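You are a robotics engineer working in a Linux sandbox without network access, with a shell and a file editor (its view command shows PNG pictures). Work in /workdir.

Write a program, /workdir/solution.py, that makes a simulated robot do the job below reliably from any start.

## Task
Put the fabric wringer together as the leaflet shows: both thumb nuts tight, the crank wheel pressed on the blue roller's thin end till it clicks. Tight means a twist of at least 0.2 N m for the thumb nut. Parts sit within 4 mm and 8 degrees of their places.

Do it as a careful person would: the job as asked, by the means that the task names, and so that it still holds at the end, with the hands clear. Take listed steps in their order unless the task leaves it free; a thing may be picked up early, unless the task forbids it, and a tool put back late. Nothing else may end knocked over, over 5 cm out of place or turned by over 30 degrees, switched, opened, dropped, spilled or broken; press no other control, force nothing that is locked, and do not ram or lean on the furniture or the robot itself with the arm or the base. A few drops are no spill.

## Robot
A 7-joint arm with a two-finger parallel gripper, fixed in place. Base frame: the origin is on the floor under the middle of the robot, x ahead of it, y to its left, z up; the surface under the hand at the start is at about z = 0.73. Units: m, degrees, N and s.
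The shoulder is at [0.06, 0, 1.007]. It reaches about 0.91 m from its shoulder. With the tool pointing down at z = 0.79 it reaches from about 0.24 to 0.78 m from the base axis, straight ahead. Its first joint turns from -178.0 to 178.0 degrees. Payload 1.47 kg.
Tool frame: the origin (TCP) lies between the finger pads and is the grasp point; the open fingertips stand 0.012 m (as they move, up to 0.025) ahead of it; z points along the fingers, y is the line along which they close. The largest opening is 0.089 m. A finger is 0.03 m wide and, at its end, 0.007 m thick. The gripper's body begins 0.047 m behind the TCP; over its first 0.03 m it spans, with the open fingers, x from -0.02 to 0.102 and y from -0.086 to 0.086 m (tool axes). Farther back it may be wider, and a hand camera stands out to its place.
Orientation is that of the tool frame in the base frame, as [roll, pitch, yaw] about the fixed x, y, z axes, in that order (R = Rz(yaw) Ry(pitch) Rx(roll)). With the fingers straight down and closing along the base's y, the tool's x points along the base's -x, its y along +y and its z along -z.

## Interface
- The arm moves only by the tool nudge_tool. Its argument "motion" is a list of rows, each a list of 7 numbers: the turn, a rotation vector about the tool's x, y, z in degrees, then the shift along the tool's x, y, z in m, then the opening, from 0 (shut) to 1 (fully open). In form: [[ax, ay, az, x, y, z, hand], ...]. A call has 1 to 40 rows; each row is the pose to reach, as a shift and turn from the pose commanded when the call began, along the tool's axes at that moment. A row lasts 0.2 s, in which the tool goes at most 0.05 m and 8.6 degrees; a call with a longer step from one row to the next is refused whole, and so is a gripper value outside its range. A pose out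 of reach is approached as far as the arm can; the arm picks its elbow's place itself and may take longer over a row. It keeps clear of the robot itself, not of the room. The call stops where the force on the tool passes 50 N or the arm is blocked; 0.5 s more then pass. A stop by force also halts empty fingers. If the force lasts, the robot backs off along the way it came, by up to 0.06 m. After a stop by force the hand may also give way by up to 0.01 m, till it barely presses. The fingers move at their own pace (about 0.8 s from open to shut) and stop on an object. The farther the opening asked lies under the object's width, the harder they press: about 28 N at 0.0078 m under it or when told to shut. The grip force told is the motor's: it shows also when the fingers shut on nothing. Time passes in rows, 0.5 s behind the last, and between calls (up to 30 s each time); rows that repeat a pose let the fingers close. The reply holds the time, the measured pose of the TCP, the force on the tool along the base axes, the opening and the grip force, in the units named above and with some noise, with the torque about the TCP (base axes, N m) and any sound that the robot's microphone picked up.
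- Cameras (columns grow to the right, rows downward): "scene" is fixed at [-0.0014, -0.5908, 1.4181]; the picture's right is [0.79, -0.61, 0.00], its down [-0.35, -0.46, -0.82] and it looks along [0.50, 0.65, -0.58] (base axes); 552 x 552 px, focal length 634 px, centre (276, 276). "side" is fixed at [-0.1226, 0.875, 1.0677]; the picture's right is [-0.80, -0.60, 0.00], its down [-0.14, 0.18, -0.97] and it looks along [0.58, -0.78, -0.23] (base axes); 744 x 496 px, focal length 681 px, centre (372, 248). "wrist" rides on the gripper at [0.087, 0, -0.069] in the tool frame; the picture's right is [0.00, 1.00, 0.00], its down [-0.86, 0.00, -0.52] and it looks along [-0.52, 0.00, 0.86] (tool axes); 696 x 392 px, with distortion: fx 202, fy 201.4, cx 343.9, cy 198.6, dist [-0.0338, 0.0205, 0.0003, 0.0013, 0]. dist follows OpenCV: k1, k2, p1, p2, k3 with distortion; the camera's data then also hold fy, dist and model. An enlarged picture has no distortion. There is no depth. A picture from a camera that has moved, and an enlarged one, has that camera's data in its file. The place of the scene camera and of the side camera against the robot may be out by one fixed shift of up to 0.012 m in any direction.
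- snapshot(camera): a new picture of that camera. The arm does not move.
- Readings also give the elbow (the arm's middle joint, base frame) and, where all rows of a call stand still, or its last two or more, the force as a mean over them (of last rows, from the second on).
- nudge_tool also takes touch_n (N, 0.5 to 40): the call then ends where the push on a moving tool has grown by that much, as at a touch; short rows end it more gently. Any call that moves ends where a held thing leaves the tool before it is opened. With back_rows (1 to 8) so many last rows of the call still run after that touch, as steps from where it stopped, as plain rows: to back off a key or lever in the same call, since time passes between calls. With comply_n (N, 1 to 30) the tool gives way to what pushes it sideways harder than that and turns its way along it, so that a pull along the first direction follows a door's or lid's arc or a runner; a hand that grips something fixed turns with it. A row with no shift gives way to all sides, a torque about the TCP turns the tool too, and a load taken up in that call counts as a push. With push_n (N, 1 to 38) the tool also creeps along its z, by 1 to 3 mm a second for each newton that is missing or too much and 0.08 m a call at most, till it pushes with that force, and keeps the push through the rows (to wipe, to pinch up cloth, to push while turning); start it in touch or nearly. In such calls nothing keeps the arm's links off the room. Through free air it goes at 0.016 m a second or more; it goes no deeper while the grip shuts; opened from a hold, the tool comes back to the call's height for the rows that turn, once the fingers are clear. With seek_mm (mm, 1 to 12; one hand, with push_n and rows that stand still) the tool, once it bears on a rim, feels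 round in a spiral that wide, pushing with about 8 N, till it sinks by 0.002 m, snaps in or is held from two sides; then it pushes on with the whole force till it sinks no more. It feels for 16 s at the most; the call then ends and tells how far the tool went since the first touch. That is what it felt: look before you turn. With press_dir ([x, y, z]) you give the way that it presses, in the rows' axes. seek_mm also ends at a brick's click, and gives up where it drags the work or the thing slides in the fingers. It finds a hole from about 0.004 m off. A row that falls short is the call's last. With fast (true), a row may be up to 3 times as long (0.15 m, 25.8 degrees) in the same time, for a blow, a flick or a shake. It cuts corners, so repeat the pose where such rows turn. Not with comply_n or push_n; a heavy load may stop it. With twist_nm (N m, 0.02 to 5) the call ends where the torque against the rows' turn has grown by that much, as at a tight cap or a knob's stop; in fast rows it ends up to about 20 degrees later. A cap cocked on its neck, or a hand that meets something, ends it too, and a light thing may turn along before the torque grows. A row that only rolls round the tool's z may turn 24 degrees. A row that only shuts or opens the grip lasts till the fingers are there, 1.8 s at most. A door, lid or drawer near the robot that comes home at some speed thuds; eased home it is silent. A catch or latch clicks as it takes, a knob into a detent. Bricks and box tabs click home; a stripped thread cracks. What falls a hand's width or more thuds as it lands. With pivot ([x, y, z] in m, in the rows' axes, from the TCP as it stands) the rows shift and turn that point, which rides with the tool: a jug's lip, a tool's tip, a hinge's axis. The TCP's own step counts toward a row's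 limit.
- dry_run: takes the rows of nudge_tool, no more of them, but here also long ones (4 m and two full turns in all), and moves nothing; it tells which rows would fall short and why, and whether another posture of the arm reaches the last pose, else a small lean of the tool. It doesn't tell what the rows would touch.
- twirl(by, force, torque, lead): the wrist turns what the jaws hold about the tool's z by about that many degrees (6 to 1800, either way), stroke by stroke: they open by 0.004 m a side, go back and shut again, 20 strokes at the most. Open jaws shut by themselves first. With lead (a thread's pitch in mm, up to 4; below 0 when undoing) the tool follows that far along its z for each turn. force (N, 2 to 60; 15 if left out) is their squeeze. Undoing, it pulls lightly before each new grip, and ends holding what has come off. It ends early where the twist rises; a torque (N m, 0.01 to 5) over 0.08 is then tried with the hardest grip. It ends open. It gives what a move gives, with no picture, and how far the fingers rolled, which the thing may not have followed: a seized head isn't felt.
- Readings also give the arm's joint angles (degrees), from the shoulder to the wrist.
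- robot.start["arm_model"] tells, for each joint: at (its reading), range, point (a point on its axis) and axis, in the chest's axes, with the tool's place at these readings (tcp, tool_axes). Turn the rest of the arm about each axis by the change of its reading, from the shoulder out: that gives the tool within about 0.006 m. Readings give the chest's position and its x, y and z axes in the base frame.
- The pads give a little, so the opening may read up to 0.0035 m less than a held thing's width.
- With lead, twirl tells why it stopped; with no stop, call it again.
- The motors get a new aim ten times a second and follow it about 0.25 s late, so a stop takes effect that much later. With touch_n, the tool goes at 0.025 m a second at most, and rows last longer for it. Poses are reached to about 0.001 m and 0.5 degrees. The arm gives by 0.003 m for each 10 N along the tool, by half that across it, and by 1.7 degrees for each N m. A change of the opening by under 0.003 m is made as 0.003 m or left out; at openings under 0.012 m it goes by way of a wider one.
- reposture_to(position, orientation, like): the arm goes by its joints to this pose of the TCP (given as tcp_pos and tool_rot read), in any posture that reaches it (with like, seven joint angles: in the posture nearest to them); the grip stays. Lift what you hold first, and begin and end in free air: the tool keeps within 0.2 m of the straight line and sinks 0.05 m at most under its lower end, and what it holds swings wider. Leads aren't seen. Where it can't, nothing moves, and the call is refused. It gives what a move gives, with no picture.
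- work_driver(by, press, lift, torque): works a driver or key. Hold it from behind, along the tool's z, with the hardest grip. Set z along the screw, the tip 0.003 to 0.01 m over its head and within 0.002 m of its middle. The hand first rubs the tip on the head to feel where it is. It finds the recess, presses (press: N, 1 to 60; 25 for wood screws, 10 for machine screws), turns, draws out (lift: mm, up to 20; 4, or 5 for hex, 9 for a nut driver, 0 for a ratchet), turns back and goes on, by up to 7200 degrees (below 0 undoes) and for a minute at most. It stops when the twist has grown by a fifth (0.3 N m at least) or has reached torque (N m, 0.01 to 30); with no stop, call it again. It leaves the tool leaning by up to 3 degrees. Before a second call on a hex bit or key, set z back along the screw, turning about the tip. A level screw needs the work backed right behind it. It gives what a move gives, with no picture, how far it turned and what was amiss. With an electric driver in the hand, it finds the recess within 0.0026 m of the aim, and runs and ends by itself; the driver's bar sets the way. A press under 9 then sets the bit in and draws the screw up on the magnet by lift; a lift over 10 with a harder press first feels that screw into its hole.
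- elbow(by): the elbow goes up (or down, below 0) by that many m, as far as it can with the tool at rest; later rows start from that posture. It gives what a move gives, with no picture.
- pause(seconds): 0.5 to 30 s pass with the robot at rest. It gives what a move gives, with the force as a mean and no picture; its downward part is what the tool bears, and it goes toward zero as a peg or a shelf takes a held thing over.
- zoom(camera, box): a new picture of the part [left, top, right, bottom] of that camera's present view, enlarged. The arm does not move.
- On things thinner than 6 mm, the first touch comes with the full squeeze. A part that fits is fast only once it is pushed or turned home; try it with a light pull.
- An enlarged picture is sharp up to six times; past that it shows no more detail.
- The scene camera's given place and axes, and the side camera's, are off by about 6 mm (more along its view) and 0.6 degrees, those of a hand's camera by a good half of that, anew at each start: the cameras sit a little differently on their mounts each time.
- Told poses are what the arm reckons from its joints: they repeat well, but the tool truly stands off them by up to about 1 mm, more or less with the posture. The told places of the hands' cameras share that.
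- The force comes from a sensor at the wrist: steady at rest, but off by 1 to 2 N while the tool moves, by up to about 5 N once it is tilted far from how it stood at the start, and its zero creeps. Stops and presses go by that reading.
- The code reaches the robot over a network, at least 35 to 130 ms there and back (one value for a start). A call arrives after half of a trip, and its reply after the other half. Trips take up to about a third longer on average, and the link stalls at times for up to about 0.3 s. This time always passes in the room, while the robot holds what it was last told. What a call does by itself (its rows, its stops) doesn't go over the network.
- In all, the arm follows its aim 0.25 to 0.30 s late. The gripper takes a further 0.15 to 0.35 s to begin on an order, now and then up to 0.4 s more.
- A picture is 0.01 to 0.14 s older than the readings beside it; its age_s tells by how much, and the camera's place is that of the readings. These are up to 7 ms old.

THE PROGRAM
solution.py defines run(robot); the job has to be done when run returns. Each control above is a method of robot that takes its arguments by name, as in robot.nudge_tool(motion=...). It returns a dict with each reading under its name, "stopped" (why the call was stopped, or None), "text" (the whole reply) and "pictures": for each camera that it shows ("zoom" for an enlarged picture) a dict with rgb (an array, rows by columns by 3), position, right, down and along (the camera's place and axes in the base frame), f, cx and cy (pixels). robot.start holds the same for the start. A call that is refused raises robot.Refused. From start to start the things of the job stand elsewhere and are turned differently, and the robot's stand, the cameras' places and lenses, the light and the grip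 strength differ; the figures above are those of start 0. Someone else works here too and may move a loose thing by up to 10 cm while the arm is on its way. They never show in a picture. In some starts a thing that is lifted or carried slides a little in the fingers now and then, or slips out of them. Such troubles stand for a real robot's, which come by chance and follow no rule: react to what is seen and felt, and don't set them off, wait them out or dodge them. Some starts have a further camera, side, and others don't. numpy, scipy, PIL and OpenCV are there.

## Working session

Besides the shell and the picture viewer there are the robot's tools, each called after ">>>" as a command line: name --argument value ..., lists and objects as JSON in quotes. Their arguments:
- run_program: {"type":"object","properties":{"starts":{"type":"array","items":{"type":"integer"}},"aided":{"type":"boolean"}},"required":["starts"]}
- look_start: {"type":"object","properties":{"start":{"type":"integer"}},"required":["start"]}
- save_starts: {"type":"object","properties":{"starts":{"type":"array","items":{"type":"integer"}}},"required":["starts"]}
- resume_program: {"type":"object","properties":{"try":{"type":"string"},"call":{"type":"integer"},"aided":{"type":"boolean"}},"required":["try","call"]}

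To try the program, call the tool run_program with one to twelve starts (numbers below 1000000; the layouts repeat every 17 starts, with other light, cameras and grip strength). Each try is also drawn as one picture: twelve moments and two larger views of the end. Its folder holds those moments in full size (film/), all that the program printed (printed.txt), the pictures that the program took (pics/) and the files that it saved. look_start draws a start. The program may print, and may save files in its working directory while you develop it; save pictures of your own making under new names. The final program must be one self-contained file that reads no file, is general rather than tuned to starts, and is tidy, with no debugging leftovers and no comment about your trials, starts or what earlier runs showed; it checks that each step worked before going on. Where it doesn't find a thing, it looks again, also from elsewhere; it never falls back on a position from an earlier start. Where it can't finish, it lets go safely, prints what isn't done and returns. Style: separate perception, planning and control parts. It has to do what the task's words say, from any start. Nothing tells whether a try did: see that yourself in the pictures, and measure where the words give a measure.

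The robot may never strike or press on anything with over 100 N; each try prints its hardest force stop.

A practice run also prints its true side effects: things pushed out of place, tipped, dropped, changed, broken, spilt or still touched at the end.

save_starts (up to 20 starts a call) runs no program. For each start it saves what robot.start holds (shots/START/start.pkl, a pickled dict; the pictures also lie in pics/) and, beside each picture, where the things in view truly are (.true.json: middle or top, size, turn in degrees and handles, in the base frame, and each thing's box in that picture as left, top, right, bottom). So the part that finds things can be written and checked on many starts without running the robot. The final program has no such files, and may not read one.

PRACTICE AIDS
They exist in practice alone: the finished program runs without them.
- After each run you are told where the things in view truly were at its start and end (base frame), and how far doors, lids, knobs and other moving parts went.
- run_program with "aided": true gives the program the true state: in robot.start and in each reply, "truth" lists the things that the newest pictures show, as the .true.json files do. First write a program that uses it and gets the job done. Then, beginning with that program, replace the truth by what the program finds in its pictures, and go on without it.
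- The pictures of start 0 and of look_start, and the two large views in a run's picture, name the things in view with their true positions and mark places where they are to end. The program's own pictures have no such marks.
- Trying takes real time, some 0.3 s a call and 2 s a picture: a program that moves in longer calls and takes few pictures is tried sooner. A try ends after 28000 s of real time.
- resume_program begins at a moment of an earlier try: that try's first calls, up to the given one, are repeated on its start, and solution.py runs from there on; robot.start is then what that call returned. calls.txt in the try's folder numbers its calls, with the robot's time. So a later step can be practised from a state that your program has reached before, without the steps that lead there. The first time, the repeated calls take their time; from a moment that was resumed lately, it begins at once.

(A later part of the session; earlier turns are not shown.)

```bash
cd /workdir && cat src/32_find.py src/40_kin.py src/50_arm.py
```

```text
class Item:
    """A part that has been seen somewhere, and how sure that is."""

    def __init__(self, kind, where, merit=1.0):
        self.kind, self.pose, self.merit = kind, where, merit
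        self.share = 1.0

    @property
    def body(self):
        return self.kind.solid, self.pose

    @property
    def middle(self):
        return apply(self.pose, self.kind.solid.middle)

    def clashes(self, other):
        """Whether the two can't both be there."""
        return min(a.kind.solid.distance(apply(inverse(a.pose), [b.middle]))[0]
                   for a, b in ((self, other), (other, self))) < 7 * MM


def refine(item, views, spread, reach, screens=None):
    """The item fitted to the views; spread is along the base axes, x turned to its length."""
    length = item.pose[:3, 2 if item.kind.round else 0]
    anchor = pose(item.middle, turn(Z, heading(length)))
    unknown, held = Unknown(anchor, spread), inverse(anchor) @ item.pose
    sightings = [Sighting.of(view, item.kind.solid, unknown, held, screens=hiding)
                 for view, hiding in zip(views, screens or [()] * len(views))]
    fit(sightings, reach)
    item = Item(item.kind, unknown.pose @ held, min(s.support() for s in sightings))
    item.share = max(s.share for s in sightings)
    return item


def peaks(image, floor, gap, most):
    """Column and row of the highest spots of an image."""
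    tops = np.argwhere((image > floor) & (image == ndimage.maximum_filter(image, 2 * gap + 1)))
    found = []
    for top in sorted(tops, key=lambda at: -image[tuple(at)]):
        if all(np.abs(top[::-1] - other).max() > gap for other in found):
            found.append(top[::-1])
    return found[:most]


def overhead(centre, yaw, span, grain):
    """A camera far above a point, whose pixels are squares of that grain on the table."""
    size = round(span / grain)
    return Camera(pose(centre + 10 * Z, downward(yaw)), 10 / grain, [size / 2] * 2, [size] * 2)


def stamp(mask, rim):
    """Weights that give the mean of an image within a mask less the mean just around it."""
    around = cv2.dilate(mask, np.ones((2 * rim + 3,) * 2)) - cv2.dilate(mask, np.ones((3, 3)))
    return (mask / max(mask.sum(), 1) - around / max(around.sum(), 1)).astype(np.float32)


def long_guesses(view, kind, colour, centre, span):
    """Poses at which a patch of the part's colour, length and width shows around a centre."""
    grain = 2.5 * MM
    length, width, height = kind.patch
    centre = centre + height * Z
    colour = cv2.GaussianBlur(colour, (0, 0), max(0.3, 0.4 * grain * view.scale(centre)))
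    inner = 2 * np.round(kind.patch[:2] / grain / 2).astype(int) + 1
    found = []
    for yaw in range(0, 180, 3):
        camera = overhead(centre, yaw, span, grain)
        top = view.redraw(colour, camera, centre[2])
        within, outer = (cv2.boxFilter(top, -1, tuple(s), normalize=False)
                         for s in (inner, inner + 8))
        match = within / inner.prod() - (outer - within) / ((inner + 8).prod() - inner.prod())
        for _ in range(3):
            _, merit, _, (column, row) = cv2.minMaxLoc(match)
            found.append((merit, pose(camera.ground(column, row, centre[2]), turn(Z, yaw))))
            cv2.rectangle(match, (column - inner[0], row - inner[1] - 3),
                          (column + inner[0], row + inner[1] + 3), 0, -1)
    best = []
    for merit, where in sorted(found, key=lambda f: -f[0]):
        offsets = [np.abs(apply(inverse(other), where[:3, 3])) for other in best]
        if merit > 0.25 and all(x > 0.6 * length or y > width + 0.01 for x, y, _ in offsets):
            best.append(where)
    rest = pose(rotation=kind.rests[0][:3, :3]) if kind.round else pose(-height * Z)
    flips = [UPRIGHT] if kind.reversible else [UPRIGHT, HALF_TURN]
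    return [where @ flip @ rest for where in best[:4] for flip in flips]


def small_guesses(view, kind, colour, spot, height):
    """The resting poses near a spot whose silhouettes match the coloured pixels best."""
    size, margin = 72, 12
    camera = view.window(spot, 1.2 * kind.solid.radius + 12 * MM, size)
    blur = 0.4 * view.scale(spot) / camera.scale(spot)
    patch = view.redraw(cv2.GaussianBlur(colour, (0, 0), max(0.3, blur)), camera, spot[2])
    found = []
    for rest in kind.rests:
        level = abs(rest[2, 2]) > 0.99
        matches = []
        for yaw in range(0, 180 if level else 360, 400 if level and kind.round else 12):
            where = pose(height * Z, turn(Z, yaw)) @ rest
            middle = apply(where, kind.solid.middle)
            where = shifted(where, camera.ground(*camera.centre - 0.5, middle[2]) - middle)
            mask = camera.silhouette((kind.solid, where))[margin:-margin, margin:-margin]
            _, merit, _, at = cv2.minMaxLoc(cv2.matchTemplate(patch, stamp(mask, 2), cv2.TM_CCORR))
            moved = camera.ground(*(camera.centre - 0.5 + at - margin), middle[2])
            matches.append((merit, shifted(where, moved - apply(where, kind.solid.middle))))
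        found.append(max(matches, key=lambda m: m[0]))
    floor = max(0.3, 0.85 * max(merit for merit, _ in found))
    return [where for merit, where in found if merit > floor]


def colour_match(view, item, colour):
    """How much more of its colour the item's silhouette has than what lies just around it."""
    solid = item.kind.solid
    if item.kind.patch is not None and item.kind.round:
        solid = Solid(cylinders=solid.cylinders[:1] / MM)
    rim = max(2, round(2.5 * MM * view.scale(item.middle)))
    return float((stamp(view.silhouette((solid, item.pose)), rim) * colour).sum())


def find(view, kinds, centre, span, known=()):
    """Parts of these kinds on the surface around a centre, likeliest first.

    known: bodies that are already accounted for and may hide things.
    """
    taken = cv2.dilate(view.silhouette(*known), np.ones((3, 3)))
    found = []
    for kind in kinds:
        colour = view.colours[kind.colour] * (1 - taken)
        if kind.patch is not None:
            guesses = long_guesses(view, kind, colour, centre, span)
            spread, reach = (5, 5, 6 if kind is FRAME else 1, 0, 0, 3), 7 * MM
        else:
            guesses = [where for spot in colour_spots(view, kind, colour, centre, span)
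                       for where in small_guesses(view, kind, colour, spot, centre[2])]
            spread, reach = (3, 3, 3, 3, 3, 8), 2.5 * MM
        for where in guesses:
            item = refine(Item(kind, where), [view], spread, reach, [known])
            item.merit = math.sqrt(item.merit * item.share * max(0, colour_match(view, item, colour)))
            if kind.mark:
                mark = Sighting.of(view, kind.mark, item.pose, screens=known)
                item.merit *= 0.7 + 0.3 * (mark.support() if mark.share > 0.5 else 0.5)
            elif kind.patch is None and where[2, 2] < 0.99:
                item.merit *= 0.93
            found.append(item)
    return sifted(found)


def colour_spots(view, kind, colour, centre, span):
    """Places on the table with a spot of the part's colour and about its size."""
    grain, height = 2 * MM, centre[2] + kind.solid.middle[2]
    camera = overhead(centre, 0, span, grain)
    radius = 0.5 * kind.solid.radius / grain
    blur = max(0.3, 0.4 * grain * view.scale(centre))
    top, table = (view.redraw(cv2.GaussianBlur(c, (0, 0), blur), camera, height)
                  for c in (colour, view.colours["table"]))
    spots = cv2.GaussianBlur(top, (0, 0), 0.8 * radius) - cv2.GaussianBlur(top, (0, 0), 3 * radius)
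    spots *= cv2.GaussianBlur(table, (0, 0), 3 * radius) > 0.15
    return [camera.ground(*at, height) for at in peaks(spots, 0.2, round(2 * radius), 8)]


def sifted(items, floor=0.4):
    """The likely items, best first, less those that clash with a better one."""
    kept = []
    for item in sorted(items, key=lambda i: -i.merit):
        if item.merit > floor and not any(item.clashes(other) for other in kept):
            kept.append(item)
    return kept


# ======================================================================================
# Planning
# ======================================================================================

class Kinematics:
    """The arm's joints: where they put the tool, and which angles reach a pose."""

    USUAL = np.array([0.0, 0.0, 0.0, 125.0, 0.0, 55.0, 0.0])
    STRAIN = np.array([0.0, 0.3, 1.0, 0.0, 0.25, 0.0, 0.1])
    NEAREST = 0.2
    MARGIN = np.array([10.0, 10.0, 10.0, 3.0, 12.0, 10.0, 8.0])

    def __init__(self, start):
        model = start["arm_model"]
        chest = pose(start["chest position"], np.array(start["chest axes"]).T)
        self.at = np.array(model["at"])
        self.limits = np.array(model["range"]).T + np.outer([1, -1], self.MARGIN)
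        self.points = apply(chest, model["point"])
        self.axes = np.array([unit(a) for a in model["axis"]]) @ chest[:3, :3].T
        self.tool = chest @ pose(model["tcp"], squared(np.array(model["tool_axes"]).T))
        self.shoulder = self.points[1]
        self.cross = np.array([np.cross(np.eye(3), a) for a in self.axes])

    def forward(self, joints):
        """Tool poses, joint points and joint axes for rows of joint angles."""
        angles = np.radians(np.atleast_2d(joints) - self.at)[..., None, None]
        steps = np.tile(np.eye(4), (len(angles), 7, 1, 1))
        steps[..., :3, :3] += (np.sin(angles) * self.cross
                               + (1 - np.cos(angles)) * (self.cross @ self.cross))
        steps[..., :3, 3] = self.points - np.einsum("njab,jb->nja", steps[..., :3, :3], self.points)
        for j in range(1, 7):
            steps[:, j] = steps[:, j - 1] @ steps[:, j]
        points = np.einsum("njab,jb->nja", steps[..., :3, :3], self.points) + steps[..., :3, 3]
        axes = np.einsum("njab,jb->nja", steps[..., :3, :3], self.axes)
        return steps[:, 6] @ self.tool, points, axes

    def solve(self, targets, seeds, rounds=30, relax=0.0):
        """Joint angles for each target from its seed, and whether they reach it."""
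        joints = np.array(seeds, float)
        for left in range(rounds, -1, -1):
            tools, points, axes = self.forward(joints)
            turns = targets[:, :3, :3] @ tools[:, :3, :3].transpose(0, 2, 1)
            error = np.c_[(targets - tools)[:, :3, 3], 0.3 * Rotation.from_matrix(turns).as_rotvec()]
            if left == 0:
                return joints, np.linalg.norm(error, axis=1) < 1.0 * MM
            columns = np.concatenate([np.cross(axes, tools[:, None, :3, 3] - points), 0.3 * axes], 2)
            drift = np.radians(self.USUAL - joints) * self.STRAIN * (relax if left > 8 else 0)
            error -= np.einsum("nja,nj->na", columns, drift)
            gram = columns.transpose(0, 2, 1) @ columns + 2e-4 * np.eye(6)
            step = np.degrees(drift + (columns @ np.linalg.solve(gram, error[..., None]))[..., 0])
            step /= np.maximum(1, np.abs(step).max(axis=1, keepdims=True) / 25)
            joints = np.clip(joints + step, *self.limits)

    def strain(self, joints):
        """How awkward a posture is: far from the usual one, near a limit or near a dead point."""
        room = np.minimum(joints - self.limits[0], self.limits[1] - joints)
        cramped = (np.maximum(0, 1 - room[..., [4, 6]] / 25) ** 2).sum(axis=-1)
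        dead = np.maximum(0, 1 - joints[..., 5] / 22) ** 2
        return ((self.STRAIN * np.radians(joints - self.USUAL) ** 2).sum(axis=-1)
                + cramped + np.minimum(dead, 1.5))

    def postures(self, targets):
        """The least awkward posture for each target and its strain, infinite if out of reach."""
        targets = np.asarray(targets)
        variants = [(0, 0, 55), (0, 70, 55), (0, -70, 55), (0, 0, -25), (35, 0, 55), (-35, 0, 55)]
        seeds = np.tile(self.USUAL, (len(targets), len(variants), 1))
        seeds[:, :, [2, 4, 5]] = variants
        for target, rows in zip(targets, seeds):
            azimuth = heading(target[:3, 3] - 0.2 * target[:3, 2] - self.shoulder)
            rows[:, 0] = azimuth - rows[:, 2]
        tools = self.forward(seeds.reshape(-1, 7))[0]
        many = np.repeat(targets, len(variants), axis=0)
        between = tools[:, :3, :3].transpose(0, 2, 1) @ many[:, :3, :3]
        roll = np.arctan2(between[:, 1, 0] - between[:, 0, 1], between[:, 0, 0] + between[:, 1, 1])
        seeds = seeds.reshape(-1, 7)
        seeds[:, 6] = np.degrees(roll)
        joints, reached = self.solve(many, seeds, relax=0.3)
        wrists = self.forward(joints)[1][:, 4] - self.shoulder
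        reached &= np.hypot(wrists[:, 0], wrists[:, 1]) > self.NEAREST
        strains = np.where(reached, self.strain(joints), np.inf).reshape(len(targets), -1)
        best = strains.argmin(axis=1) + np.arange(len(targets)) * len(variants)
        return joints[best], strains.min(axis=1)


# ======================================================================================
# Control
# ======================================================================================

class Setback(Exception):
    """A step went wrong in a way that a fresh look and another try may mend."""


class Arm:
    """Moves the tool by poses in the base frame and keeps the latest readings."""

    def __init__(self, robot):
        self.robot = robot
        self._read(robot.start)
        self.aim = self.tool
        self.opening = self.width

    def _read(self, reply):
        rotation = Rotation.from_euler("xyz", reply["tool_rot"], degrees=True).as_matrix()
        self.tool = pose(reply["tcp_pos"], rotation)
        self.joints = np.array(reply["joint angles"])
        self.force = np.array(reply.get("mean force") or reply["ft_force"])
        self.torque = np.array(reply["wrist_torque"])
        self.width = reply["grip_width"]
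        self.text = reply["text"]

    def _rows(self, poses):
        hand = min(1.0, self.opening / FULL_OPENING)
        steps = [inverse(self.aim) @ p for p in poses]
        return [[*rotation_vector(s[:3, :3]).tolist(), *s[:3, 3].tolist(), hand] for s in steps]

    def _track(self, expected):
        """Keeps the commanded pose in step with the measured one, past the arm's small scatter."""
        shift = self.tool[:3, 3] - expected[:3, 3]
        lean = rotation_vector(self.tool[:3, :3] @ expected[:3, :3].T)
        slack = 0.8 * MM + 0.3 * MM * np.linalg.norm(self.force)
        shift -= np.clip(shift, -slack, slack)
        lean -= np.clip(lean, -0.5, 0.5)
        self.aim = pose(expected[:3, 3] + shift, turn(lean, np.linalg.norm(lean)) @ expected[:3, :3])

    def follow(self, waypoints, stride=0.04, swing=8.0, hold=0, **options):
        """Goes through the poses.  Returns None, or why it stopped: touch, lost or blocked."""
        poses = between([self.aim, *waypoints], stride, swing)[1:]
        poses += poses[-1:] * hold
        while poses:
            count = 1
            while count < min(40, len(poses)) and gap_between(self.aim, poses[count])[1] < 165:
                count += 1
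            batch, poses = poses[:count], poses[count:]
            reply = self.robot.nudge_tool(motion=self._rows(batch), **options)
            self._read(reply)
            why = reply["stopped"] or ""
            if "as much as was asked" in why:
                self._track(self._nearest_on([self.aim, *batch]))
                return "touch"
            if why or "out of reach" in self.text:
                self.aim = self.tool
                return "lost" if "left the tool" in why else "blocked"
            self._track(batch[-1])
        return None

    def _nearest_on(self, poses):
        fine = between(poses, 0.2 * MM, 0.3)
        places = np.array([p[:3, 3] + 0.03 * p[:3, 0] for p in fine])
        here = self.tool[:3, 3] + 0.03 * self.tool[:3, 0]
        return fine[np.linalg.norm(places - here, axis=1).argmin()]

    def move(self, *waypoints, **options):
        """A move through free air, which nothing ought to stop."""
        why = self.follow(waypoints, **options)
        if why:
            raise Setback({"lost": "the part left the fingers", "touch": "the hand met something",
                           "blocked": "the arm stopped short"}[why])

    def feel(self, target, newtons, stride=0.005):
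        """A slow move that ends at a touch.  Returns whether it touched."""
        why = self.follow([target], stride=stride, touch_n=newtons)
        if why == "lost":
            raise Setback("the part left the fingers")
        return why is not None

    def set_opening(self, opening):
        self.opening = max(0.0, opening)
        self.follow([self.aim])

    def reaches(self, waypoints):
        """Whether the arm, from its present posture, gets through the poses."""
        stride, swing = 0.05, 12.0
        while len(poses := between([self.aim, *waypoints], stride, swing)[1:]) > 40:
            stride, swing, waypoints = stride * 1.3, swing * 1.3, waypoints[::-2][::-1]
        return "every row is in reach" in self.robot.dry_run(motion=self._rows(poses))["text"]

    def reposture(self, target, joints):
        angles = Rotation.from_matrix(target[:3, :3]).as_euler("xyz", degrees=True)
        try:
            reply = self.robot.reposture_to(position=target[:3, 3].tolist(),
                                            orientation=angles.tolist(), like=joints.tolist())
        except self.robot.Refused as refusal:
            raise Setback(f"the arm can't change its posture: {refusal}") from None
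        self._read(reply)
        self._track(target)
        if reply["stopped"]:
            self.aim = self.tool
            raise Setback(reply["stopped"])
```

```bash
cd /workdir && cat src/42_plan.py dev/p1.py dev/lib.py dev/data.py
```

```text
class Bench:
    """What is known to be on the table."""

    def __init__(self, frame):
        self.frame = frame
        self.height = frame[2, 3]
        self.fitted, self.loose, self.cradles, self.spots = [], [], [], []
        self.outward = unit(frame[:3, 3] * (1, 1, 0))

    def note_layout(self):
        """Learns from the parts as laid out which way the mat runs and where it surely is."""
        long_parts = [i for i in self.loose if i.kind.patch is not None]
        points = np.array([self.frame[:3, 3], *(i.middle for i in long_parts)])[:, :2]
        if len(points) > 3:
            across = np.append(np.linalg.eigh(np.cov(points.T))[1][:, 0], 0)
            self.outward = across * np.sign(across @ self.outward)
        for item in long_parts:
            if item.kind.cradle:
                where = pose(item.middle, turn(Z, heading(item.pose[:3, 2])))
                self.cradles.append((item.kind.cradle, self.on_mat(where)))
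        places = np.array([self.frame[:3, 3], *(i.middle for i in self.loose)])
        places += 0.2 * (places.mean(axis=0) - places)
        self.spots = [self.on_mat(pose(a + s * (b - a))) for s in (0, 0.25, 0.5)
                      for a, b in itertools.permutations(places, 2)]

    def on_mat(self, where):
        return shifted(where, (self.height - where[2, 3]) * Z)

    def wringer(self):
        return [(FRAME.solid, self.frame), *((k.room, self.frame @ at) for k, at in self.fitted)]

    def bodies(self, without=None):
        return [*self.wringer(), *self.cradles,
                *((i.kind.room, i.pose) for i in self.loose if i is not without)]

    def floor(self, points, item=None):
        """Height of the surface under each point.  Beside the mat it's known only at an item."""
        heights = np.full(len(points), self.height)
        if item is not None:
            outline = apply(item.pose, item.kind.skin)
            lowest = outline[:, 2].min()
            if lowest < self.height - 4 * MM:
                brink = (outline[outline[:, 2] < lowest + 1.5 * MM] @ self.outward).max()
                heights[points @ self.outward < brink - MM] = lowest
        return heights

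    def gap(self, points, without=None, enough=0.03):
        """How far the points stay from all things on the table, up to a distance that is enough."""
        low, high = points.min(axis=0) - enough, points.max(axis=0) + enough
        for solid, where in self.bodies(without):
            corners = apply(where, solid.corners)
            if (corners.max(axis=0) > low).all() and (corners.min(axis=0) < high).all():
                local = apply(inverse(where), points)
                near = ((local > solid.bounds[0] - enough) & (local < solid.bounds[1] + enough)).all(1)
                if near.any():
                    enough = min(enough, solid.distance(local[near]).min())
                    if enough <= 0:
                        break
        return enough

    def free_spots(self, item, count):
        """Roomy places on the mat, not far from an item."""
        def merit(spot):
            room = self.gap(spot[None, :3, 3] + 0.02 * Z, item, 0.07)
            from_frame = FRAME.solid.distance(apply(inverse(self.frame), [spot[:3, 3]]))[0]
            return room + 0.3 * min(from_frame, 0.14) - 0.05 * np.linalg.norm(spot[:3, 3] - item.middle)

        chosen = []
        for spot in sorted(self.spots, key=merit, reverse=True):
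            if len(chosen) < count and all(gap_between(spot, s)[0] > 0.05 for s in chosen):
                chosen.append(spot)
        return chosen


class Grip:
    """A way to hold a part, as the tool's pose in the part's frame.

    The fingers close along `closing` and point along `down`, leaning by `tilt` degrees about the
    closing line.  The point `centre` of the part lies `depth` behind their tips and `side` toward
    the hand camera.  Lengths in millimetres.
    """

    def __init__(self, width, centre, closing, down, depth, side=0, tilt=0, cost=0.0):
        along = turn(closing, tilt) @ down
        axes = np.array([np.cross(closing, along), closing, along]).T
        self.pose = pose(np.array(centre) * MM - axes @ (side * MM, 0, fingertip(width) - depth * MM), axes)
        self.width, self.cost = width, cost


def fitting_grips(kind):
    """The grips with which a part can go into the wringer."""
    def both_ways(centre, closing, down, choices):
        return [Grip(kind.across, centre, e * closing, down, *choice) for e in ENDS for choice in choices]

    if kind is PAN:
        return both_ways((0, 0, 16), Y, -Z, [(10.5, 18)])
    if kind is BAR:
        return both_ways((0, 0, 12), Y, -Z, [(10, 0)])
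    if kind in (BLUE_ROLLER, WHITE_ROLLER):
        return both_ways((0, 0, 0), Y, X, [(9, 18), (5, 18, 0, 0.3)])
    if kind is ROD:
        return both_ways((0, 0, 0), Y, X, [(7, 0), (4, 0, 0, 0.3)])
    if kind is SPRING:
        return both_ways((0, 0, 20), X, -Z, [(5, side, 0, abs(side) / 20) for side in (0, -8, 8)])
    if kind is NUT:
        return both_ways((0, 0, 15), Y, -Z, [(12, 0)])[:1]
    if kind is WHEEL:
        return both_ways((0, 0, 25), Y, -Z, [(11.6, 0, tilt, abs(abs(tilt) - 45) / 50)
                                             for tilt in (-55, -45, -35, 35, 45)])[:5]
    return both_ways((0, 0, 9), X, -Z, [(6.5, side, 0, abs(side) / 20) for side in (0, -7, 7)]
                     + [(3, 0, tilt, 0.5) for tilt in (-15, 15)])


def shifting_grips(item):
    """All sound grips on a small part as it lies, to move it elsewhere or to stand it up."""
    kind, down = item.kind, item.pose[:3, :3].T @ -Z
    if not kind.round:
        jaws = [(w, e * axis) for w, axis in ((kind.across, X), (0.030, Y)) for e in ENDS
                if abs(axis @ down) < 0.2]
        centres = [(0, 0, 9)]
    else:
        level = unit(np.cross(Z, down)) if abs(down[2]) < 0.97 else X
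        jaws = [(kind.across, turn(Z, a) @ level)
                for a in range(0, 360, 180 if abs(down[2]) < 0.97 else 30)]
        centres = [(0, 0, z) for z in {SPRING: (4, 10, 16), NUT: (10,), WHEEL: (25,)}[kind]]
    return [Grip(width, centre, closing, unit(down - closing * (closing @ down)), depth, side, tilt,
                 (abs(tilt) / 60) ** 2 / 2 + abs(side) / 30 + 1.5 / depth)
            for (width, closing), centre in itertools.product(jaws, centres)
            for tilt in (0, -15, 15, -30, 30, -45, 45, -58, 58)
            for depth in (3, 5, 8) for side in (0, -6, 6, -11, 11)]


class Plan:
    """How a part gets from where it lies to a goal: pick and put are poses of the tool."""

    def __init__(self, cost, grip, pick, opening, goal, drop):
        self.cost, self.grip, self.pick, self.opening = cost, grip, pick, opening
        self.goal, self.drop = goal, drop


class Planner:
    """Chooses grips, postures and paths that keep the hand clear of everything."""

    MARGIN = 0.018

    def __init__(self, kinematics, bench):
        self.kinematics, self.bench = kinematics, bench

    def efforts(self, tools, lift=0.06):
        """The strain of each tool pose, infinite unless the arm can also rise from it."""
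        tools = np.array(tools).reshape(-1, 4, 4)
        efforts = np.full(len(tools), np.inf)
        sane = tools[:, 2, 2] < -0.25
        if sane.any():
            both = np.concatenate([tools[sane], [shifted(t, lift * Z) for t in tools[sane]]])
            efforts[sane] = self.kinematics.postures(both)[1].reshape(2, -1).max(axis=0)
        return efforts

    def off_floor(self, tool, width, item=None):
        points = apply(tool, hand_skin(width))
        height = points[:, 2] - self.bench.floor(points, item)
        return height.min() > 1.2 * MM and height[hand_skin(width)[:, 2] < -0.04].min() > 5 * MM

    def crowding(self, tool, opening, without, least):
        """A cost for how near the hand comes to other things, at a pose and just above it."""
        points = apply(tool, hand_skin(opening))
        gap = min(self.bench.gap(points + rise * Z, without, 0.012) for rise in (0, 0.02, 0.05))
        return np.inf if gap < least else (1 - gap / 0.012) ** 2

    def best_pick(self, item, grip, likenesses):
        """Cost, tool pose and opening of the easiest way to take an item with a grip."""
        tools = [item.pose @ like @ grip.pose for like in likenesses]
        tools = [t for t in tools if t[2, 2] < -0.45 and self.off_floor(t, grip.width, item)]
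        efforts = self.efforts(tools)
        if item.kind.patch is not None:
            efforts += [8 * (1 + t[2, 2]) for t in tools]
        best = (np.inf, None, None)
        for index in np.argsort(efforts):
            for spare, narrowness in ((0.016, 0), (0.007, 0.4)):
                if efforts[index] + narrowness < best[0]:
                    opening = grip.width + spare
                    cost = efforts[index] + narrowness + self.crowding(tools[index], opening, item, 2 * MM)
                    if cost < best[0]:
                        best = (cost, tools[index], opening)
        return best

    def best_put(self, item, grip, goals, drops):
        """Cost, goal and height of release of the easiest way to bring a gripped item there."""
        opening = grip.width + RELEASE
        options = []
        for goal in goals:
            for drop in drops:
                tool = shifted(goal @ grip.pose, drop * Z)
                if tool[2, 2] < -0.25 and self.off_floor(tool, grip.width):
                    crowding = self.crowding(tool, opening, item, 0.0 if item.kind is SPRING else 2 * MM)
                    if np.isfinite(crowding):
                        options.append((0.5 * crowding + (drop - drops[0]) / 0.02, goal, drop, tool))
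                        break
        if not options:
            return np.inf, None, None
        costs = self.efforts([o[3] for o in options]) + [o[0] for o in options]
        return costs.min(), *options[costs.argmin()][1:3]

    def plan(self, item, grips, goals, drops, likenesses, patience=12):
        """The cheapest way to bring an item to one of the goals, or None."""
        best = None
        for grip in sorted(grips, key=lambda g: g.cost):
            if patience == 0:
                break
            if not self.off_floor(shifted(goals[0] @ grip.pose, drops[-1] * Z), grip.width):
                continue
            taking, pick, opening = self.best_pick(item, grip, likenesses)
            if np.isfinite(taking):
                putting, goal, drop = self.best_put(item, grip, goals, drops)
                if np.isfinite(putting):
                    patience -= 1
                    if best is None or grip.cost + taking + putting < best.cost:
                        best = Plan(grip.cost + taking + putting, grip, pick, opening, goal, drop)
        return best

    def plan_fitting(self, item, step):
        """The way from where an item lies straight into the wringer, if there is one."""
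        kind = item.kind
        likenesses = [like for like in kind.likenesses
                      if kind.patch is not None or (item.pose @ like)[2, 2] > 0.95]
        return self.plan(item, fitting_grips(kind), [self.bench.frame @ s for s in step.seats],
                         step.drops, likenesses)

    def plan_shifting(self, item):
        """The way to a roomy spot: upright if possible, else lying so that it can be stood up."""
        kind, grips = item.kind, shifting_grips(item)
        spots = self.bench.free_spots(item, 2)
        down = item.pose[:3, :3].T @ -Z
        side = unit(down * (1, 1, 0)) if abs(down[2]) < 0.9 else Y
        if not kind.round:
            side = np.round(side)
        rests = [like for like in (UPRIGHT, END_FOR_END)[:1 + (kind in (SPRING, BEARING))]]
        rests.append(pose(rotation=aligning(side, -Z)))
        for rest in rests:
            rest = shifted(rest, -apply(rest, kind.solid.middle) * (1, 1, 0)
                           - Z * apply(rest, kind.skin)[:, 2].min())
            lying = abs(rest[2, 2]) < 0.5
            goals = [spot @ spin(Z, heading(spot[:3, 3]) - heading(rest[:3, 2]) * lying + yaw) @ rest
                     for spot in spots for yaw in ((90, 270) if lying else range(0, 360, 45))]
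            plan = self.plan(item, grips, goals, (0.0, 1.5 * MM), [UPRIGHT])
            if plan:
                return plan
        return None

    def cleared(self, tool, cloud, margin):
        """The pose, raised till a cloud of points that rides with the tool is clear of all."""
        while True:
            points = apply(tool, cloud)
            lack = margin - min(self.bench.gap(points, None, margin), points[:, 2].min() - self.bench.height)
            if lack < 0.1 * MM:
                return tool
            tool = shifted(tool, max(lack, 5 * MM) * Z)

    def path(self, start, joints, end, end_joints, cloud):
        """Waypoints that rise over whatever lies between two poses, and turn as the joints do."""
        turned = np.abs(end_joints - joints)[4:].max()
        count = math.ceil(max(1, gap_between(start, end)[0] / 0.025, turned / 12))
        shares = np.linspace(0, 1, count + 1)
        guides = self.kinematics.forward(joints + np.outer(shares, end_joints - joints))[0]
        poses = [pose(start[:3, 3] + s * (end[:3, 3] - start[:3, 3]), guide[:3, :3])
                 for s, guide in zip(shares, guides)]
        poses[0], poses[-1] = start, end
        heights = np.array([self.cleared(p, cloud, self.MARGIN)[2, 3] for p in poses])
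        heights = np.minimum(np.maximum.accumulate(heights), np.maximum.accumulate(heights[::-1])[::-1])
        heights = ndimage.maximum_filter1d(heights, 3, mode="nearest")
        return [shifted(p, (h - p[2, 3]) * Z) for p, h in zip(poses, heights)] + [end]


class Step:
    """One line of the leaflet: a part and its place in the frame (millimetres).

    turns: the ways round in which it may go there.  entry: how far from its place it first
    meets the frame.  drops: how far above its place it may be let go, the best first.
    """

    def __init__(self, kind, place, entry, turns=(UPRIGHT,), drops=(0,)):
        self.kind, self.entry, self.drops = kind, entry * MM, np.array(drops) * MM
        self.seats = [pose(np.array(place) * MM) @ t for t in turns]


RELEASE = 6 * MM
ANY_WAY = [spin(Z, yaw) for yaw in range(0, 360, 30)]
LEAFLET = [
    Step(PAN, (0, 0, 14), 4.6),
    *(Step(BEARING, (e * 105, 0, 27.3), 106.7, drops=range(50, 80, 2)) for e in ENDS),
    Step(BLUE_ROLLER, (0, 0, 52.3), 88.7, [LYING]),
    Step(WHITE_ROLLER, (0, 0, 88.3), 52.7, [LYING]),
    *(Step(BLOCK, (e * 105, 0, 95.3), 38.7, drops=(0, 4, 8)) for e in ENDS),
    *(Step(SPRING, (e * 105, 0, 113.3), 20.7, drops=(6.2,)) for e in ENDS),
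    Step(BAR, (0, 0, 134), 26),
    *(Step(NUT, (e * 105, e * 17.5, 146), 14, ANY_WAY) for e in ENDS),
    *(Step(ROD, (0, e * 45.5, 70.5), 11, [spin(X, -e * lean) @ LYING for lean in range(15, 45, 5)],
           range(0, 32, 2)) for e in ENDS),
    Step(WHEEL, (120.5, 0, 52.3), 18, [LYING @ way for way in ANY_WAY]),
]
exec(open('/workdir/dev/lib.py').read())
PP=pickle.load(open('/workdir/dev/poses.pkl','rb')); Ms=pickle.load(open('/workdir/dev/mounts.pkl','rb'))
def tilt(T): return angle_between(T[:3,2],-Z)
def world(s):
    J=load(s); st=pickle.load(open(f'/workdir/shots/{s}/start.pkl','rb')); B=Bench(truepose(J['truth'][0])); M=np.array(J['M'])
    for t in J['truth'][1:]:
        k=KIND[t['name']]; p=truepose(t)
        if k.patch is None and t['tilt']:
            R=M[:3,:3]@turn(Y,-t['tilt']); p=pose(np.array(t['centre'])-R@k.solid.middle,R); p[2,3]+=0.73-apply(p,k.skin)[:,2].min()
        B.loose.append(Item(k,p))
    B.note_layout(); return B,Planner(Kinematics(st),B)
if __name__=='__main__':
  for s in map(int,sys.argv[1:]):
    B,P=world(s); out=[]; t0=time.time()
    for step in LEAFLET:
        k=step.kind; txt=k.name.split()[-1][:3]
        items=[i for i in B.loose if i.kind is k]
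        for rnd in range(4):
            plans=[(P.plan_fitting(i,step),i) for i in items]; good=[p for p in plans if p[0]]
            if good: break
            i=items[0]; sp=P.plan_shifting(i) if k.patch is None else None
            if not sp: break
            txt+=f'<shift {sp.cost:.1f} t{tilt(sp.pick):.0f}>{tilt(sp.goal@sp.grip.pose):.0f}>'; i.pose=sp.goal
        if not good: out.append(txt+' NONE'); B.loose.remove(items[0]); B.fitted.append((k,step.seats[0])); continue
        p,i=min(good,key=lambda p:p[0].cost); a,b=tilt(p.pick),tilt(p.goal@p.grip.pose)
        out.append(f'{txt}{p.cost:.1f}'+(f'(t{a:.0f}>{b:.0f})' if a+b>1 else '')+(f'd{p.drop*1e3:.0f}' if k in(ROD,) or(k is BLOCK and p.drop) else '')+('n' if p.opening-p.grip.width<.01 else ''))
        B.loose.remove(i); B.fitted.append((k,step.seats[0]))
    print(s,f'{time.time()-t0:.0f}s',*out,flush=True)
import sys,glob,time,pickle,json; sys.path.insert(0,'/workdir/dev')
for _f in sorted(glob.glob('/workdir/src/*.py')): exec(compile(open(_f).read(),_f,'exec'))
from data import *
np.set_printoptions(precision=2,suppress=True,linewidth=170)
KIND={'wringer frame':FRAME,'drip pan':PAN,'blue drive roller':BLUE_ROLLER,'white roller':WHITE_ROLLER,'top bar':BAR,'brass bearing':BEARING,'pressure block':BLOCK,'red spring':SPRING,'guide rod':ROD,'thumb nut':NUT,'crank wheel':WHEEL}
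def truepose(t):
    k=KIND[t['name']]
    if k in(BLUE_ROLLER,WHITE_ROLLER,ROD): R=turn(Z,t['yaw']+90)@turn(Y,90)
    else: R=turn(Z,t['yaw'])
    mid=k.solid.middle.copy()
    if k is FRAME: mid[2]=0.08
    return pose(np.array(t['centre'])-R@mid,R)
def overlay(view,sightings,gain=1.2):
    im=np.clip(view.rgb[:,:,::-1]*float(gain),0,255).astype(np.uint8).copy()
    for s in sightings:
        for p in s.trace()[1]:
            x,y=int(p[0]),int(p[1])
            if 1<=x<im.shape[1] and 0<=y<im.shape[0]: im[y,x]=(255,0,255); im[y,x-1]=(255,255,255)
    return im
def sheet(ims,cols,out='/workdir/dev/m.png',scale=1):
    if scale!=1: ims=[cv2.resize(i,None,fx=scale,fy=scale,interpolation=cv2.INTER_AREA) for i in ims]
    H=max(i.shape[0] for i in ims); W=max(i.shape[1] for i in ims); M=np.zeros(((len(ims)+cols-1)//cols*H,cols*W,3),np.uint8)
    for k,i in enumerate(ims): M[k//cols*H:k//cols*H+i.shape[0],k%cols*W:k%cols*W+i.shape[1]]=i if i.ndim==3 else i[...,None]
    cv2.imwrite(out,M)
def label(im,t): cv2.putText(im,str(t),(3,14),0,.5,(255,255,0),1); return im
import json,glob,cv2,numpy as np
def rundir(s): return sorted(glob.glob(f'/workdir/runs/01[234]_start{s}'))[-1]
def load(s):
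    d=rundir(s); J=json.load(open(d+'/log.json')); fs=sorted(glob.glob(d+'/pics/*_zoom.png'))
    assert len(fs)==len(J['log'])
    for z,f in zip(J['log'],fs): z['file']=f
    return J
def pic(z): return {**{k:z[k] for k in ('position','right','down','along','f','cx','cy')},'rgb':cv2.imread(z['file'])[:,:,::-1].copy()}
```

```bash
cd /workdir && cat dev/c1.py dev/cal1.py dev/f1.py dev/tlib.py
```

```text
FULL_OPENING=0.0888
import json,time
def run(robot):
    t0=time.time()
    arm=Arm(robot); K=Kinematics(robot.start); log=[]
    L=robot.start['truth']; L=L if isinstance(L,list) else L['things']
    def get(n): return [t for t in L if n in t['name']]
    def zoom(name,P=None,half=None,box=None):
        if box is None:
            c=np.array([[0,1,0],[-.8564,0,-.5165],[-.5165,0,.8564]])@(apply(inverse(arm.tool),P)-[0.087,0,-0.069]); u=344+202*c[0]/c[2]; v=198+202*c[1]/c[2]
            h=min(max(202*half/c[2],33),195); w=h*696/392; l=min(max(u-w,0),696-2*w); t=min(max(v-h,0),392-2*h); box=[l,t,l+2*w,t+2*h]
        r=robot.zoom(camera='wrist',box=[float(b) for b in box]); z=r['pictures']['zoom']
        tr=r['truth'] if isinstance(r['truth'],list) else r['truth']['things']
        log.append(dict(name=name,tool=arm.tool.tolist(),w=arm.width,joints=arm.joints.tolist(),truth=tr,**{k:np.array(v).tolist() for k,v in z.items() if k!='rgb'}))
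    def go(p,R,rep=False):
        T=pose(p,R); q,s=K.postures([T])
        if not np.isfinite(s[0]): print('unreachable',p); return False
        if rep: arm.reposture(T,q[0]); arm.move(T,hold=1); return True
        qs=np.linspace(arm.joints,q[0],6)[1:]; fk=K.forward(qs)[0]; a=arm.aim[:3,3]
        hi=max(a[2],p[2],0.96 if np.linalg.norm(a[:2]-p[:2])>0.02 else 0)
        path=[pose([*a[:2],hi],arm.aim[:3,:3])]+[pose([*(a+(p-a)*(i+1)/5)[:2],hi],f[:3,:3] if i<4 else R) for i,f in enumerate(fk)]+[T]
        if not arm.reaches(path):
            print('dry',robot.dry_run(motion=arm._rows(path))['text']); arm.move(shifted(arm.aim,[0,0,max(0,1.03-arm.aim[2,3])])); H=pose([*p[:2],max(p[2],1.03)],R); arm.reposture(H,K.postures([H])[0][0]); path=[T]
        arm.move(*path,hold=2)
        if np.abs(arm.joints-q[0]).max()>20: print('posture',arm.joints.round(),q[0].round())
        return True
    bar=get('top bar')[0]; yaw=bar['yaw']+90; M=pose([*bar['centre'][:2],0.739],turn(Z,yaw))@pose([0,-0.407,0])
    f=get('frame')[0]; F=pose([*f['centre'][:2],0.739],turn(Z,f['yaw'])); az=heading(F[:3,3]-K.shoulder)
    def cam(p,y): R=downward(y); return np.array(p)-R@[0.087,0,-0.069],R
    go(*cam(F[:3,3]+[0,0,0.46],az),rep=True); zoom('wide',box=[0,0,696,392]); zoom('fingers',box=[214,180,474,326])
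    for y in (-0.2,0.1,0.38):
        go(*cam(apply(M,[0.11,y,0.42]),yaw)); zoom('survey',apply(M,[0.045,y,0]),0.2)
    fy=f['yaw']+90 if abs(wrap(f['yaw']+90-az))<=90 else f['yaw']-90
    for d in (0,75,-75):
        go(*cam(F[:3,3]+[0,0,0.33]+turn(Z,fy+d)@[0.05,0,0],fy+d)); zoom('frame',F[:3,3]+[0,0,0.07],0.075 if d==0 else 0.125)
    small=sorted([t for t in L if max(t['size'])<0.1],key=lambda t:apply(inverse(M),t['centre'])[1])
    for t in small:
        P=np.array(t['centre']); y=heading(P-K.shoulder)+np.random.uniform(-60,60)
        if go(*cam(P+[0,0,0.28]+turn(Z,y)@[0.07,0,0],y)): zoom(t['name'],P+[*np.random.uniform(-.005,.005,2),0],0.045)
    for t in sorted([t for t in L if max(t['size'])>0.1 and 'frame' not in t['name']],key=lambda t:-apply(inverse(M),t['centre'])[1]):
        P=np.array(t['centre'])
        if go(*cam(P+[0,0,0.28]+turn(Z,yaw)@[0.03,0,0],yaw)): zoom(t['name'],P,0.085)
    for tilt in (30,40,50):
        T=F@pose([0,-0.0454,0.071],turn(X,tilt)@downward(180))@pose([0,0,-0.018]); q,s=K.postures([T]); H=shifted(T,[0,0,0.15])
        try: arm.move(shifted(arm.aim,[0,0,max(0,1.0-arm.aim[2,3])])); arm.reposture(H,K.postures([H])[0][0])
        except Setback as e: print(e); continue
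        print(tilt,q.round(),s,(K.forward(q)[1][0,[4,6]]-K.shoulder).round(3),robot.dry_run(motion=arm._rows(between([arm.aim,T],0.02,10)[1:]))['text'])
    json.dump(dict(log=log,truth=L,M=M.tolist()),open('log.json','w')); print('real',time.time()-t0); print('.'*2500)
exec(open('/workdir/dev/lib.py').read())
out={}; ims=[]
for s in range(17):
    J=load(s); t0=time.time()
    F=Unknown(truepose(J['truth'][0]),(5,5,0,0,0,2)); M=Unknown(np.eye(4),(4,4,4,.5,.5,.5))
    zs=[z for z in J['log'] if z['name']=='frame']+[z for z in J['log'] if z['name']=='survey'][1:2]
    S=[]
    for z in zs:
        v=View(pic(z)); S.append(Sighting(v,FRAME.solid,M,inverse(v.told),Unknown(pose(F.guess[:3,3]),(.3,.3,.3,.03,.03,.03)),pose(-F.guess[:3,3]),F,screens=[(hand_solid(z['w']),np.array(z['tool']))]))
    fit(S,9*MM); fit(S,3*MM)
    z=J['log'][1]; v=View(pic(z),M.pose); P=Unknown(np.array(z['tool']),(2,2,2,0,0,0)); sp=Sighting.of(v,pads_solid(z['w']),P); fit([sp],3*MM)
    print(s,(M.deviation*[4,4,4,.5,.5,.5]),'F',(F.deviation*[5,5,0,0,0,2])[[0,1,5]],'sup',np.array([q.support() for q in S]),'pads',P.deviation[:3]*2,round(sp.support(),2),round(time.time()-t0,1))
    out[s]=M.pose
    if s in(0,9,13): ims+=[overlay(S[0].view,S[:1]),overlay(v,[sp],2)]
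sheet(ims,2); pickle.dump(out,open('/workdir/dev/mounts.pkl','wb'))
exec(open('/workdir/dev/lib.py').read())
Ms=pickle.load(open('/workdir/dev/mounts.pkl','rb')); PP=pickle.load(open('/workdir/dev/poses.pkl','rb'))
cv2.setNumThreads(1)
for s in map(int,sys.argv[1:]):
    J=load(s); T=[Item(KIND[t['name']],p) for t,p in zip(J['truth'],PP[s])]; t0=time.time()
    V=[View(pic(z),Ms[s]) for z in J['log'] if z['name']=='survey']; H=[(hand_solid(z['w']),np.array(z['tool'])) for z in J['log'] if z['name']=='survey']
    C=[v.ground(*v.size/2,0.739) for v in V]
    w=View(pic(J['log'][0])); fr=find(w,[FRAME],T[0].pose[:3,3]+[.02,.02,0],0.5)
    big=sifted([i for v,c,h in zip(V,C,H) for i in find(v,LONG_KINDS,c,0.8,[T[0].body,h])])
    sm=sifted([i for v,c,h in zip(V,C,H) for i in find(v,SMALL_KINDS,c,0.8,[T[0].body,h]+[b.body for b in big])])
    out=[]; seen=set(); worst={}
    for i in fr+big+sm:
        c=[(np.linalg.norm(t.middle-i.middle),j) for j,t in enumerate(T) if t.kind is i.kind]; d,j=min(c)
        ang=min(angle_between((i.pose@l)[:3,2 if i.kind.round else 0],T[j].pose[:3,2 if i.kind.round else 0]) for l in i.kind.likenesses)
        if d<0.012:
            seen.add(j); worst[i.kind.name]=min(worst.get(i.kind.name,1),i.merit)
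            if d>(0.005 if i.kind is not FRAME else .008) or ang>5: out.append(f'[{i.kind.name} d={d*1e3:.1f} a={ang:.0f}]')
        else: out.append(f'FALSE {i.kind.name} {i.merit:.2f} {(apply(inverse(np.array(J["M"])),i.middle)*1e3).round()[:2]}')
    out+=[f'MISS {t.kind.name} {(apply(inverse(np.array(J["M"])),t.middle)*1e3).round()[:2]}' for j,t in enumerate(T) if j not in seen]
    print(s,f'{time.time()-t0:.0f}s',' '.join(f'{k.name.split()[-1][:3]}{worst.get(k.name,0)*100:.0f}' for k in [FRAME]+LONG_KINDS+SMALL_KINDS),*out,flush=True)
import pickle
def down(yaw,pitch=0,roll=0): return turn(Z,yaw)@turn(X,180)@turn(Y,pitch)@turn(X,roll)
def tip(w): return 0.012+math.sqrt(0.055**2-(0.035465-(0.0889-w)/2)**2)-0.042039
class T:
    def __init__(s,robot):
        s.r=robot; s.n=0; s.up(robot.start); s.aim=s.tool.copy(); s.hand=min(1,s.w/0.0888); s.log=[]; s.quiet=3
    def up(s,r):
        s.last=r; s.n+=1; s.tool=pose(r['tcp_pos'],Rotation.from_euler('xyz',r['tool_rot'],degrees=True).as_matrix()); s.w=r['grip_width']; s.F=np.array(r.get('mean force') or r['ft_force']); return r
    def say(s,tag,r):
        extra=[l for l in r['text'].split('\n') if not any(l.startswith(k) for k in ('time_s','tcp_pos','tool_rot','ft_force','wrist_t','grip','joint','elbow','chest','mean force','truth'))]
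        ex=' | '.join(l for l in extra if not l.startswith(('stopped in row','stops so far')) and l.strip())
        st=(r['stopped'] or '').replace('the force on the tool changed by as much as was asked','TOUCH').split('; the commanded')[0].replace('stopped in ','')
        if s.quiet and not st and not ex and np.linalg.norm(s.F)<s.quiet and tag.startswith('go'): return
        p=(apply(inverse(F),s.tool[:3,3])*1000).round(1).tolist()
        print(tag.split(' [')[0],p,'F',s.F.round(1).tolist(),'T',r['wrist_torque'],'w',r['grip_width'],round(r['gripper_force']),st[:200],ex[:400],'#',s.n)
    def path(s,poses,w=None,step=0.04,ang=8,hold=0,tag='go',**k):
        if w is not None: s.hand=float(np.clip(w/0.0888,0,1))
        P=[]; a=s.aim
        for b in poses:
            d,g=gap_between(a,b); n=max(1,math.ceil(max(d/step,g/ang)-1e-6)); rv=rotation_vector(a[:3,:3].T@b[:3,:3])
            P+=[pose(a[:3,3]+(b[:3,3]-a[:3,3])*i/n,a[:3,:3]@Rotation.from_rotvec(rv*i/n,degrees=True).as_matrix()) for i in range(1,n+1)]; a=b
        P+=[P[-1]]*hold
        while P:
            Q,P=P[:40],P[40:]
            rows=[[*map(float,rotation_vector(m[:3,:3])),*map(float,m[:3,3]),s.hand] for m in (inverse(s.aim)@p for p in Q)]
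            r=s.up(s.r.nudge_tool(motion=rows,**k)); s.say(f'{tag} {np.round(Q[-1][:3,3],4).tolist()} {k or ""}',r)
            if r['stopped'] or any(x in k for x in('push_n','comply_n')): s.aim=s.tool.copy(); break
            s.aim=Q[-1].copy()
        return r
    def go(s,p=None,R=None,**k):
        return s.path([pose(s.aim[:3,3] if p is None else p,s.aim[:3,:3] if R is None else R)],**k)
    def by(s,d,**k): return s.go(s.aim[:3,3]+d,**k)
    def grip(s,w): return s.go(w=w,tag='grip')
    def sync(s):
        e=s.tool[:3,3]-s.aim[:3,3]; s.aim[:3,3]+=e-np.clip(e,-.0005,.0005)
    def pause(s,t=0.6):
        r=s.up(s.r.pause(seconds=t)); s.say('pause',r); return r
    def rep(s,p,R,like=None):
        k={} if like is None else dict(like=[float(v) for v in like])
        r=s.up(s.r.reposture_to(position=[float(v) for v in p],orientation=[float(v) for v in Rotation.from_matrix(R).as_euler('xyz',degrees=True)],**k))
        s.say('rep',r); s.aim=pose(p,R); return r
    def zoom(s,cam,P,half,name=''):
        if cam=='wrist':
            c=np.array([[0,1,0],[-.8564,0,-.5165],[-.5165,0,.8564]])@(apply(inverse(s.tool),P)-[0.087,0,-0.069]); f,cx,cy,W,H=202,344,198,696,392
        else:
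            z=pickle.load(open('/workdir/shots/%d/start.pkl'%START,'rb'))['pictures'][cam] if cam not in s.r.start.get('pictures',{}) else s.r.start['pictures'][cam]
            c=np.array([z['right'],z['down'],z['along']])@(np.array(P)-z['position']); f,cx,cy=z['f'],z['cx'],z['cy']; H,W=z['rgb'].shape[:2]
        u=cx+f*c[0]/c[2]; v=cy+f*c[1]/c[2]; h=min(max(f*half/c[2],H/12),H/2-1); w=h*W/H
        l=min(max(u-w,0),W-2*w); t=min(max(v-h,0),H-2*h)
        r=s.r.zoom(camera=cam,box=[float(x) for x in(l,t,l+2*w,t+2*h)]); z=r['pictures']['zoom']
        s.log.append((name,s.tool[:3,3].copy(),s.tool[:3,:3].copy(),z)); cv2.imwrite(f'z{len(s.log)-1:02d}_{name}.png',z['rgb'][:,:,::-1])
        s.n+=1; return r
    def where(s,name,near,cam='scene'):
        r=s.r.snapshot(camera=cam); s.n+=1; L=r['truth'] if isinstance(r['truth'],list) else r['truth']['things']
        t=min((t for t in L if name in t['name']),key=lambda t:np.linalg.norm(np.array(t['centre'][:2])-near[:2])); print('   AT',t['name'],t['centre'],t['yaw'],t['tilt']); return t
    def truth(s,r,names):
        for t in r.get('truth',[]) if isinstance(r.get('truth'),list) else r.get('truth',{}).get('things',[]):
            if any(n in t['name'] for n in names): print('   TRUE',t['name'],t['centre'],t['yaw'],t['tilt'],t['foot_top_z'])
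    def done(s):
        pickle.dump(s.log,open('log.pkl','wb')); print('.'*2500)
```

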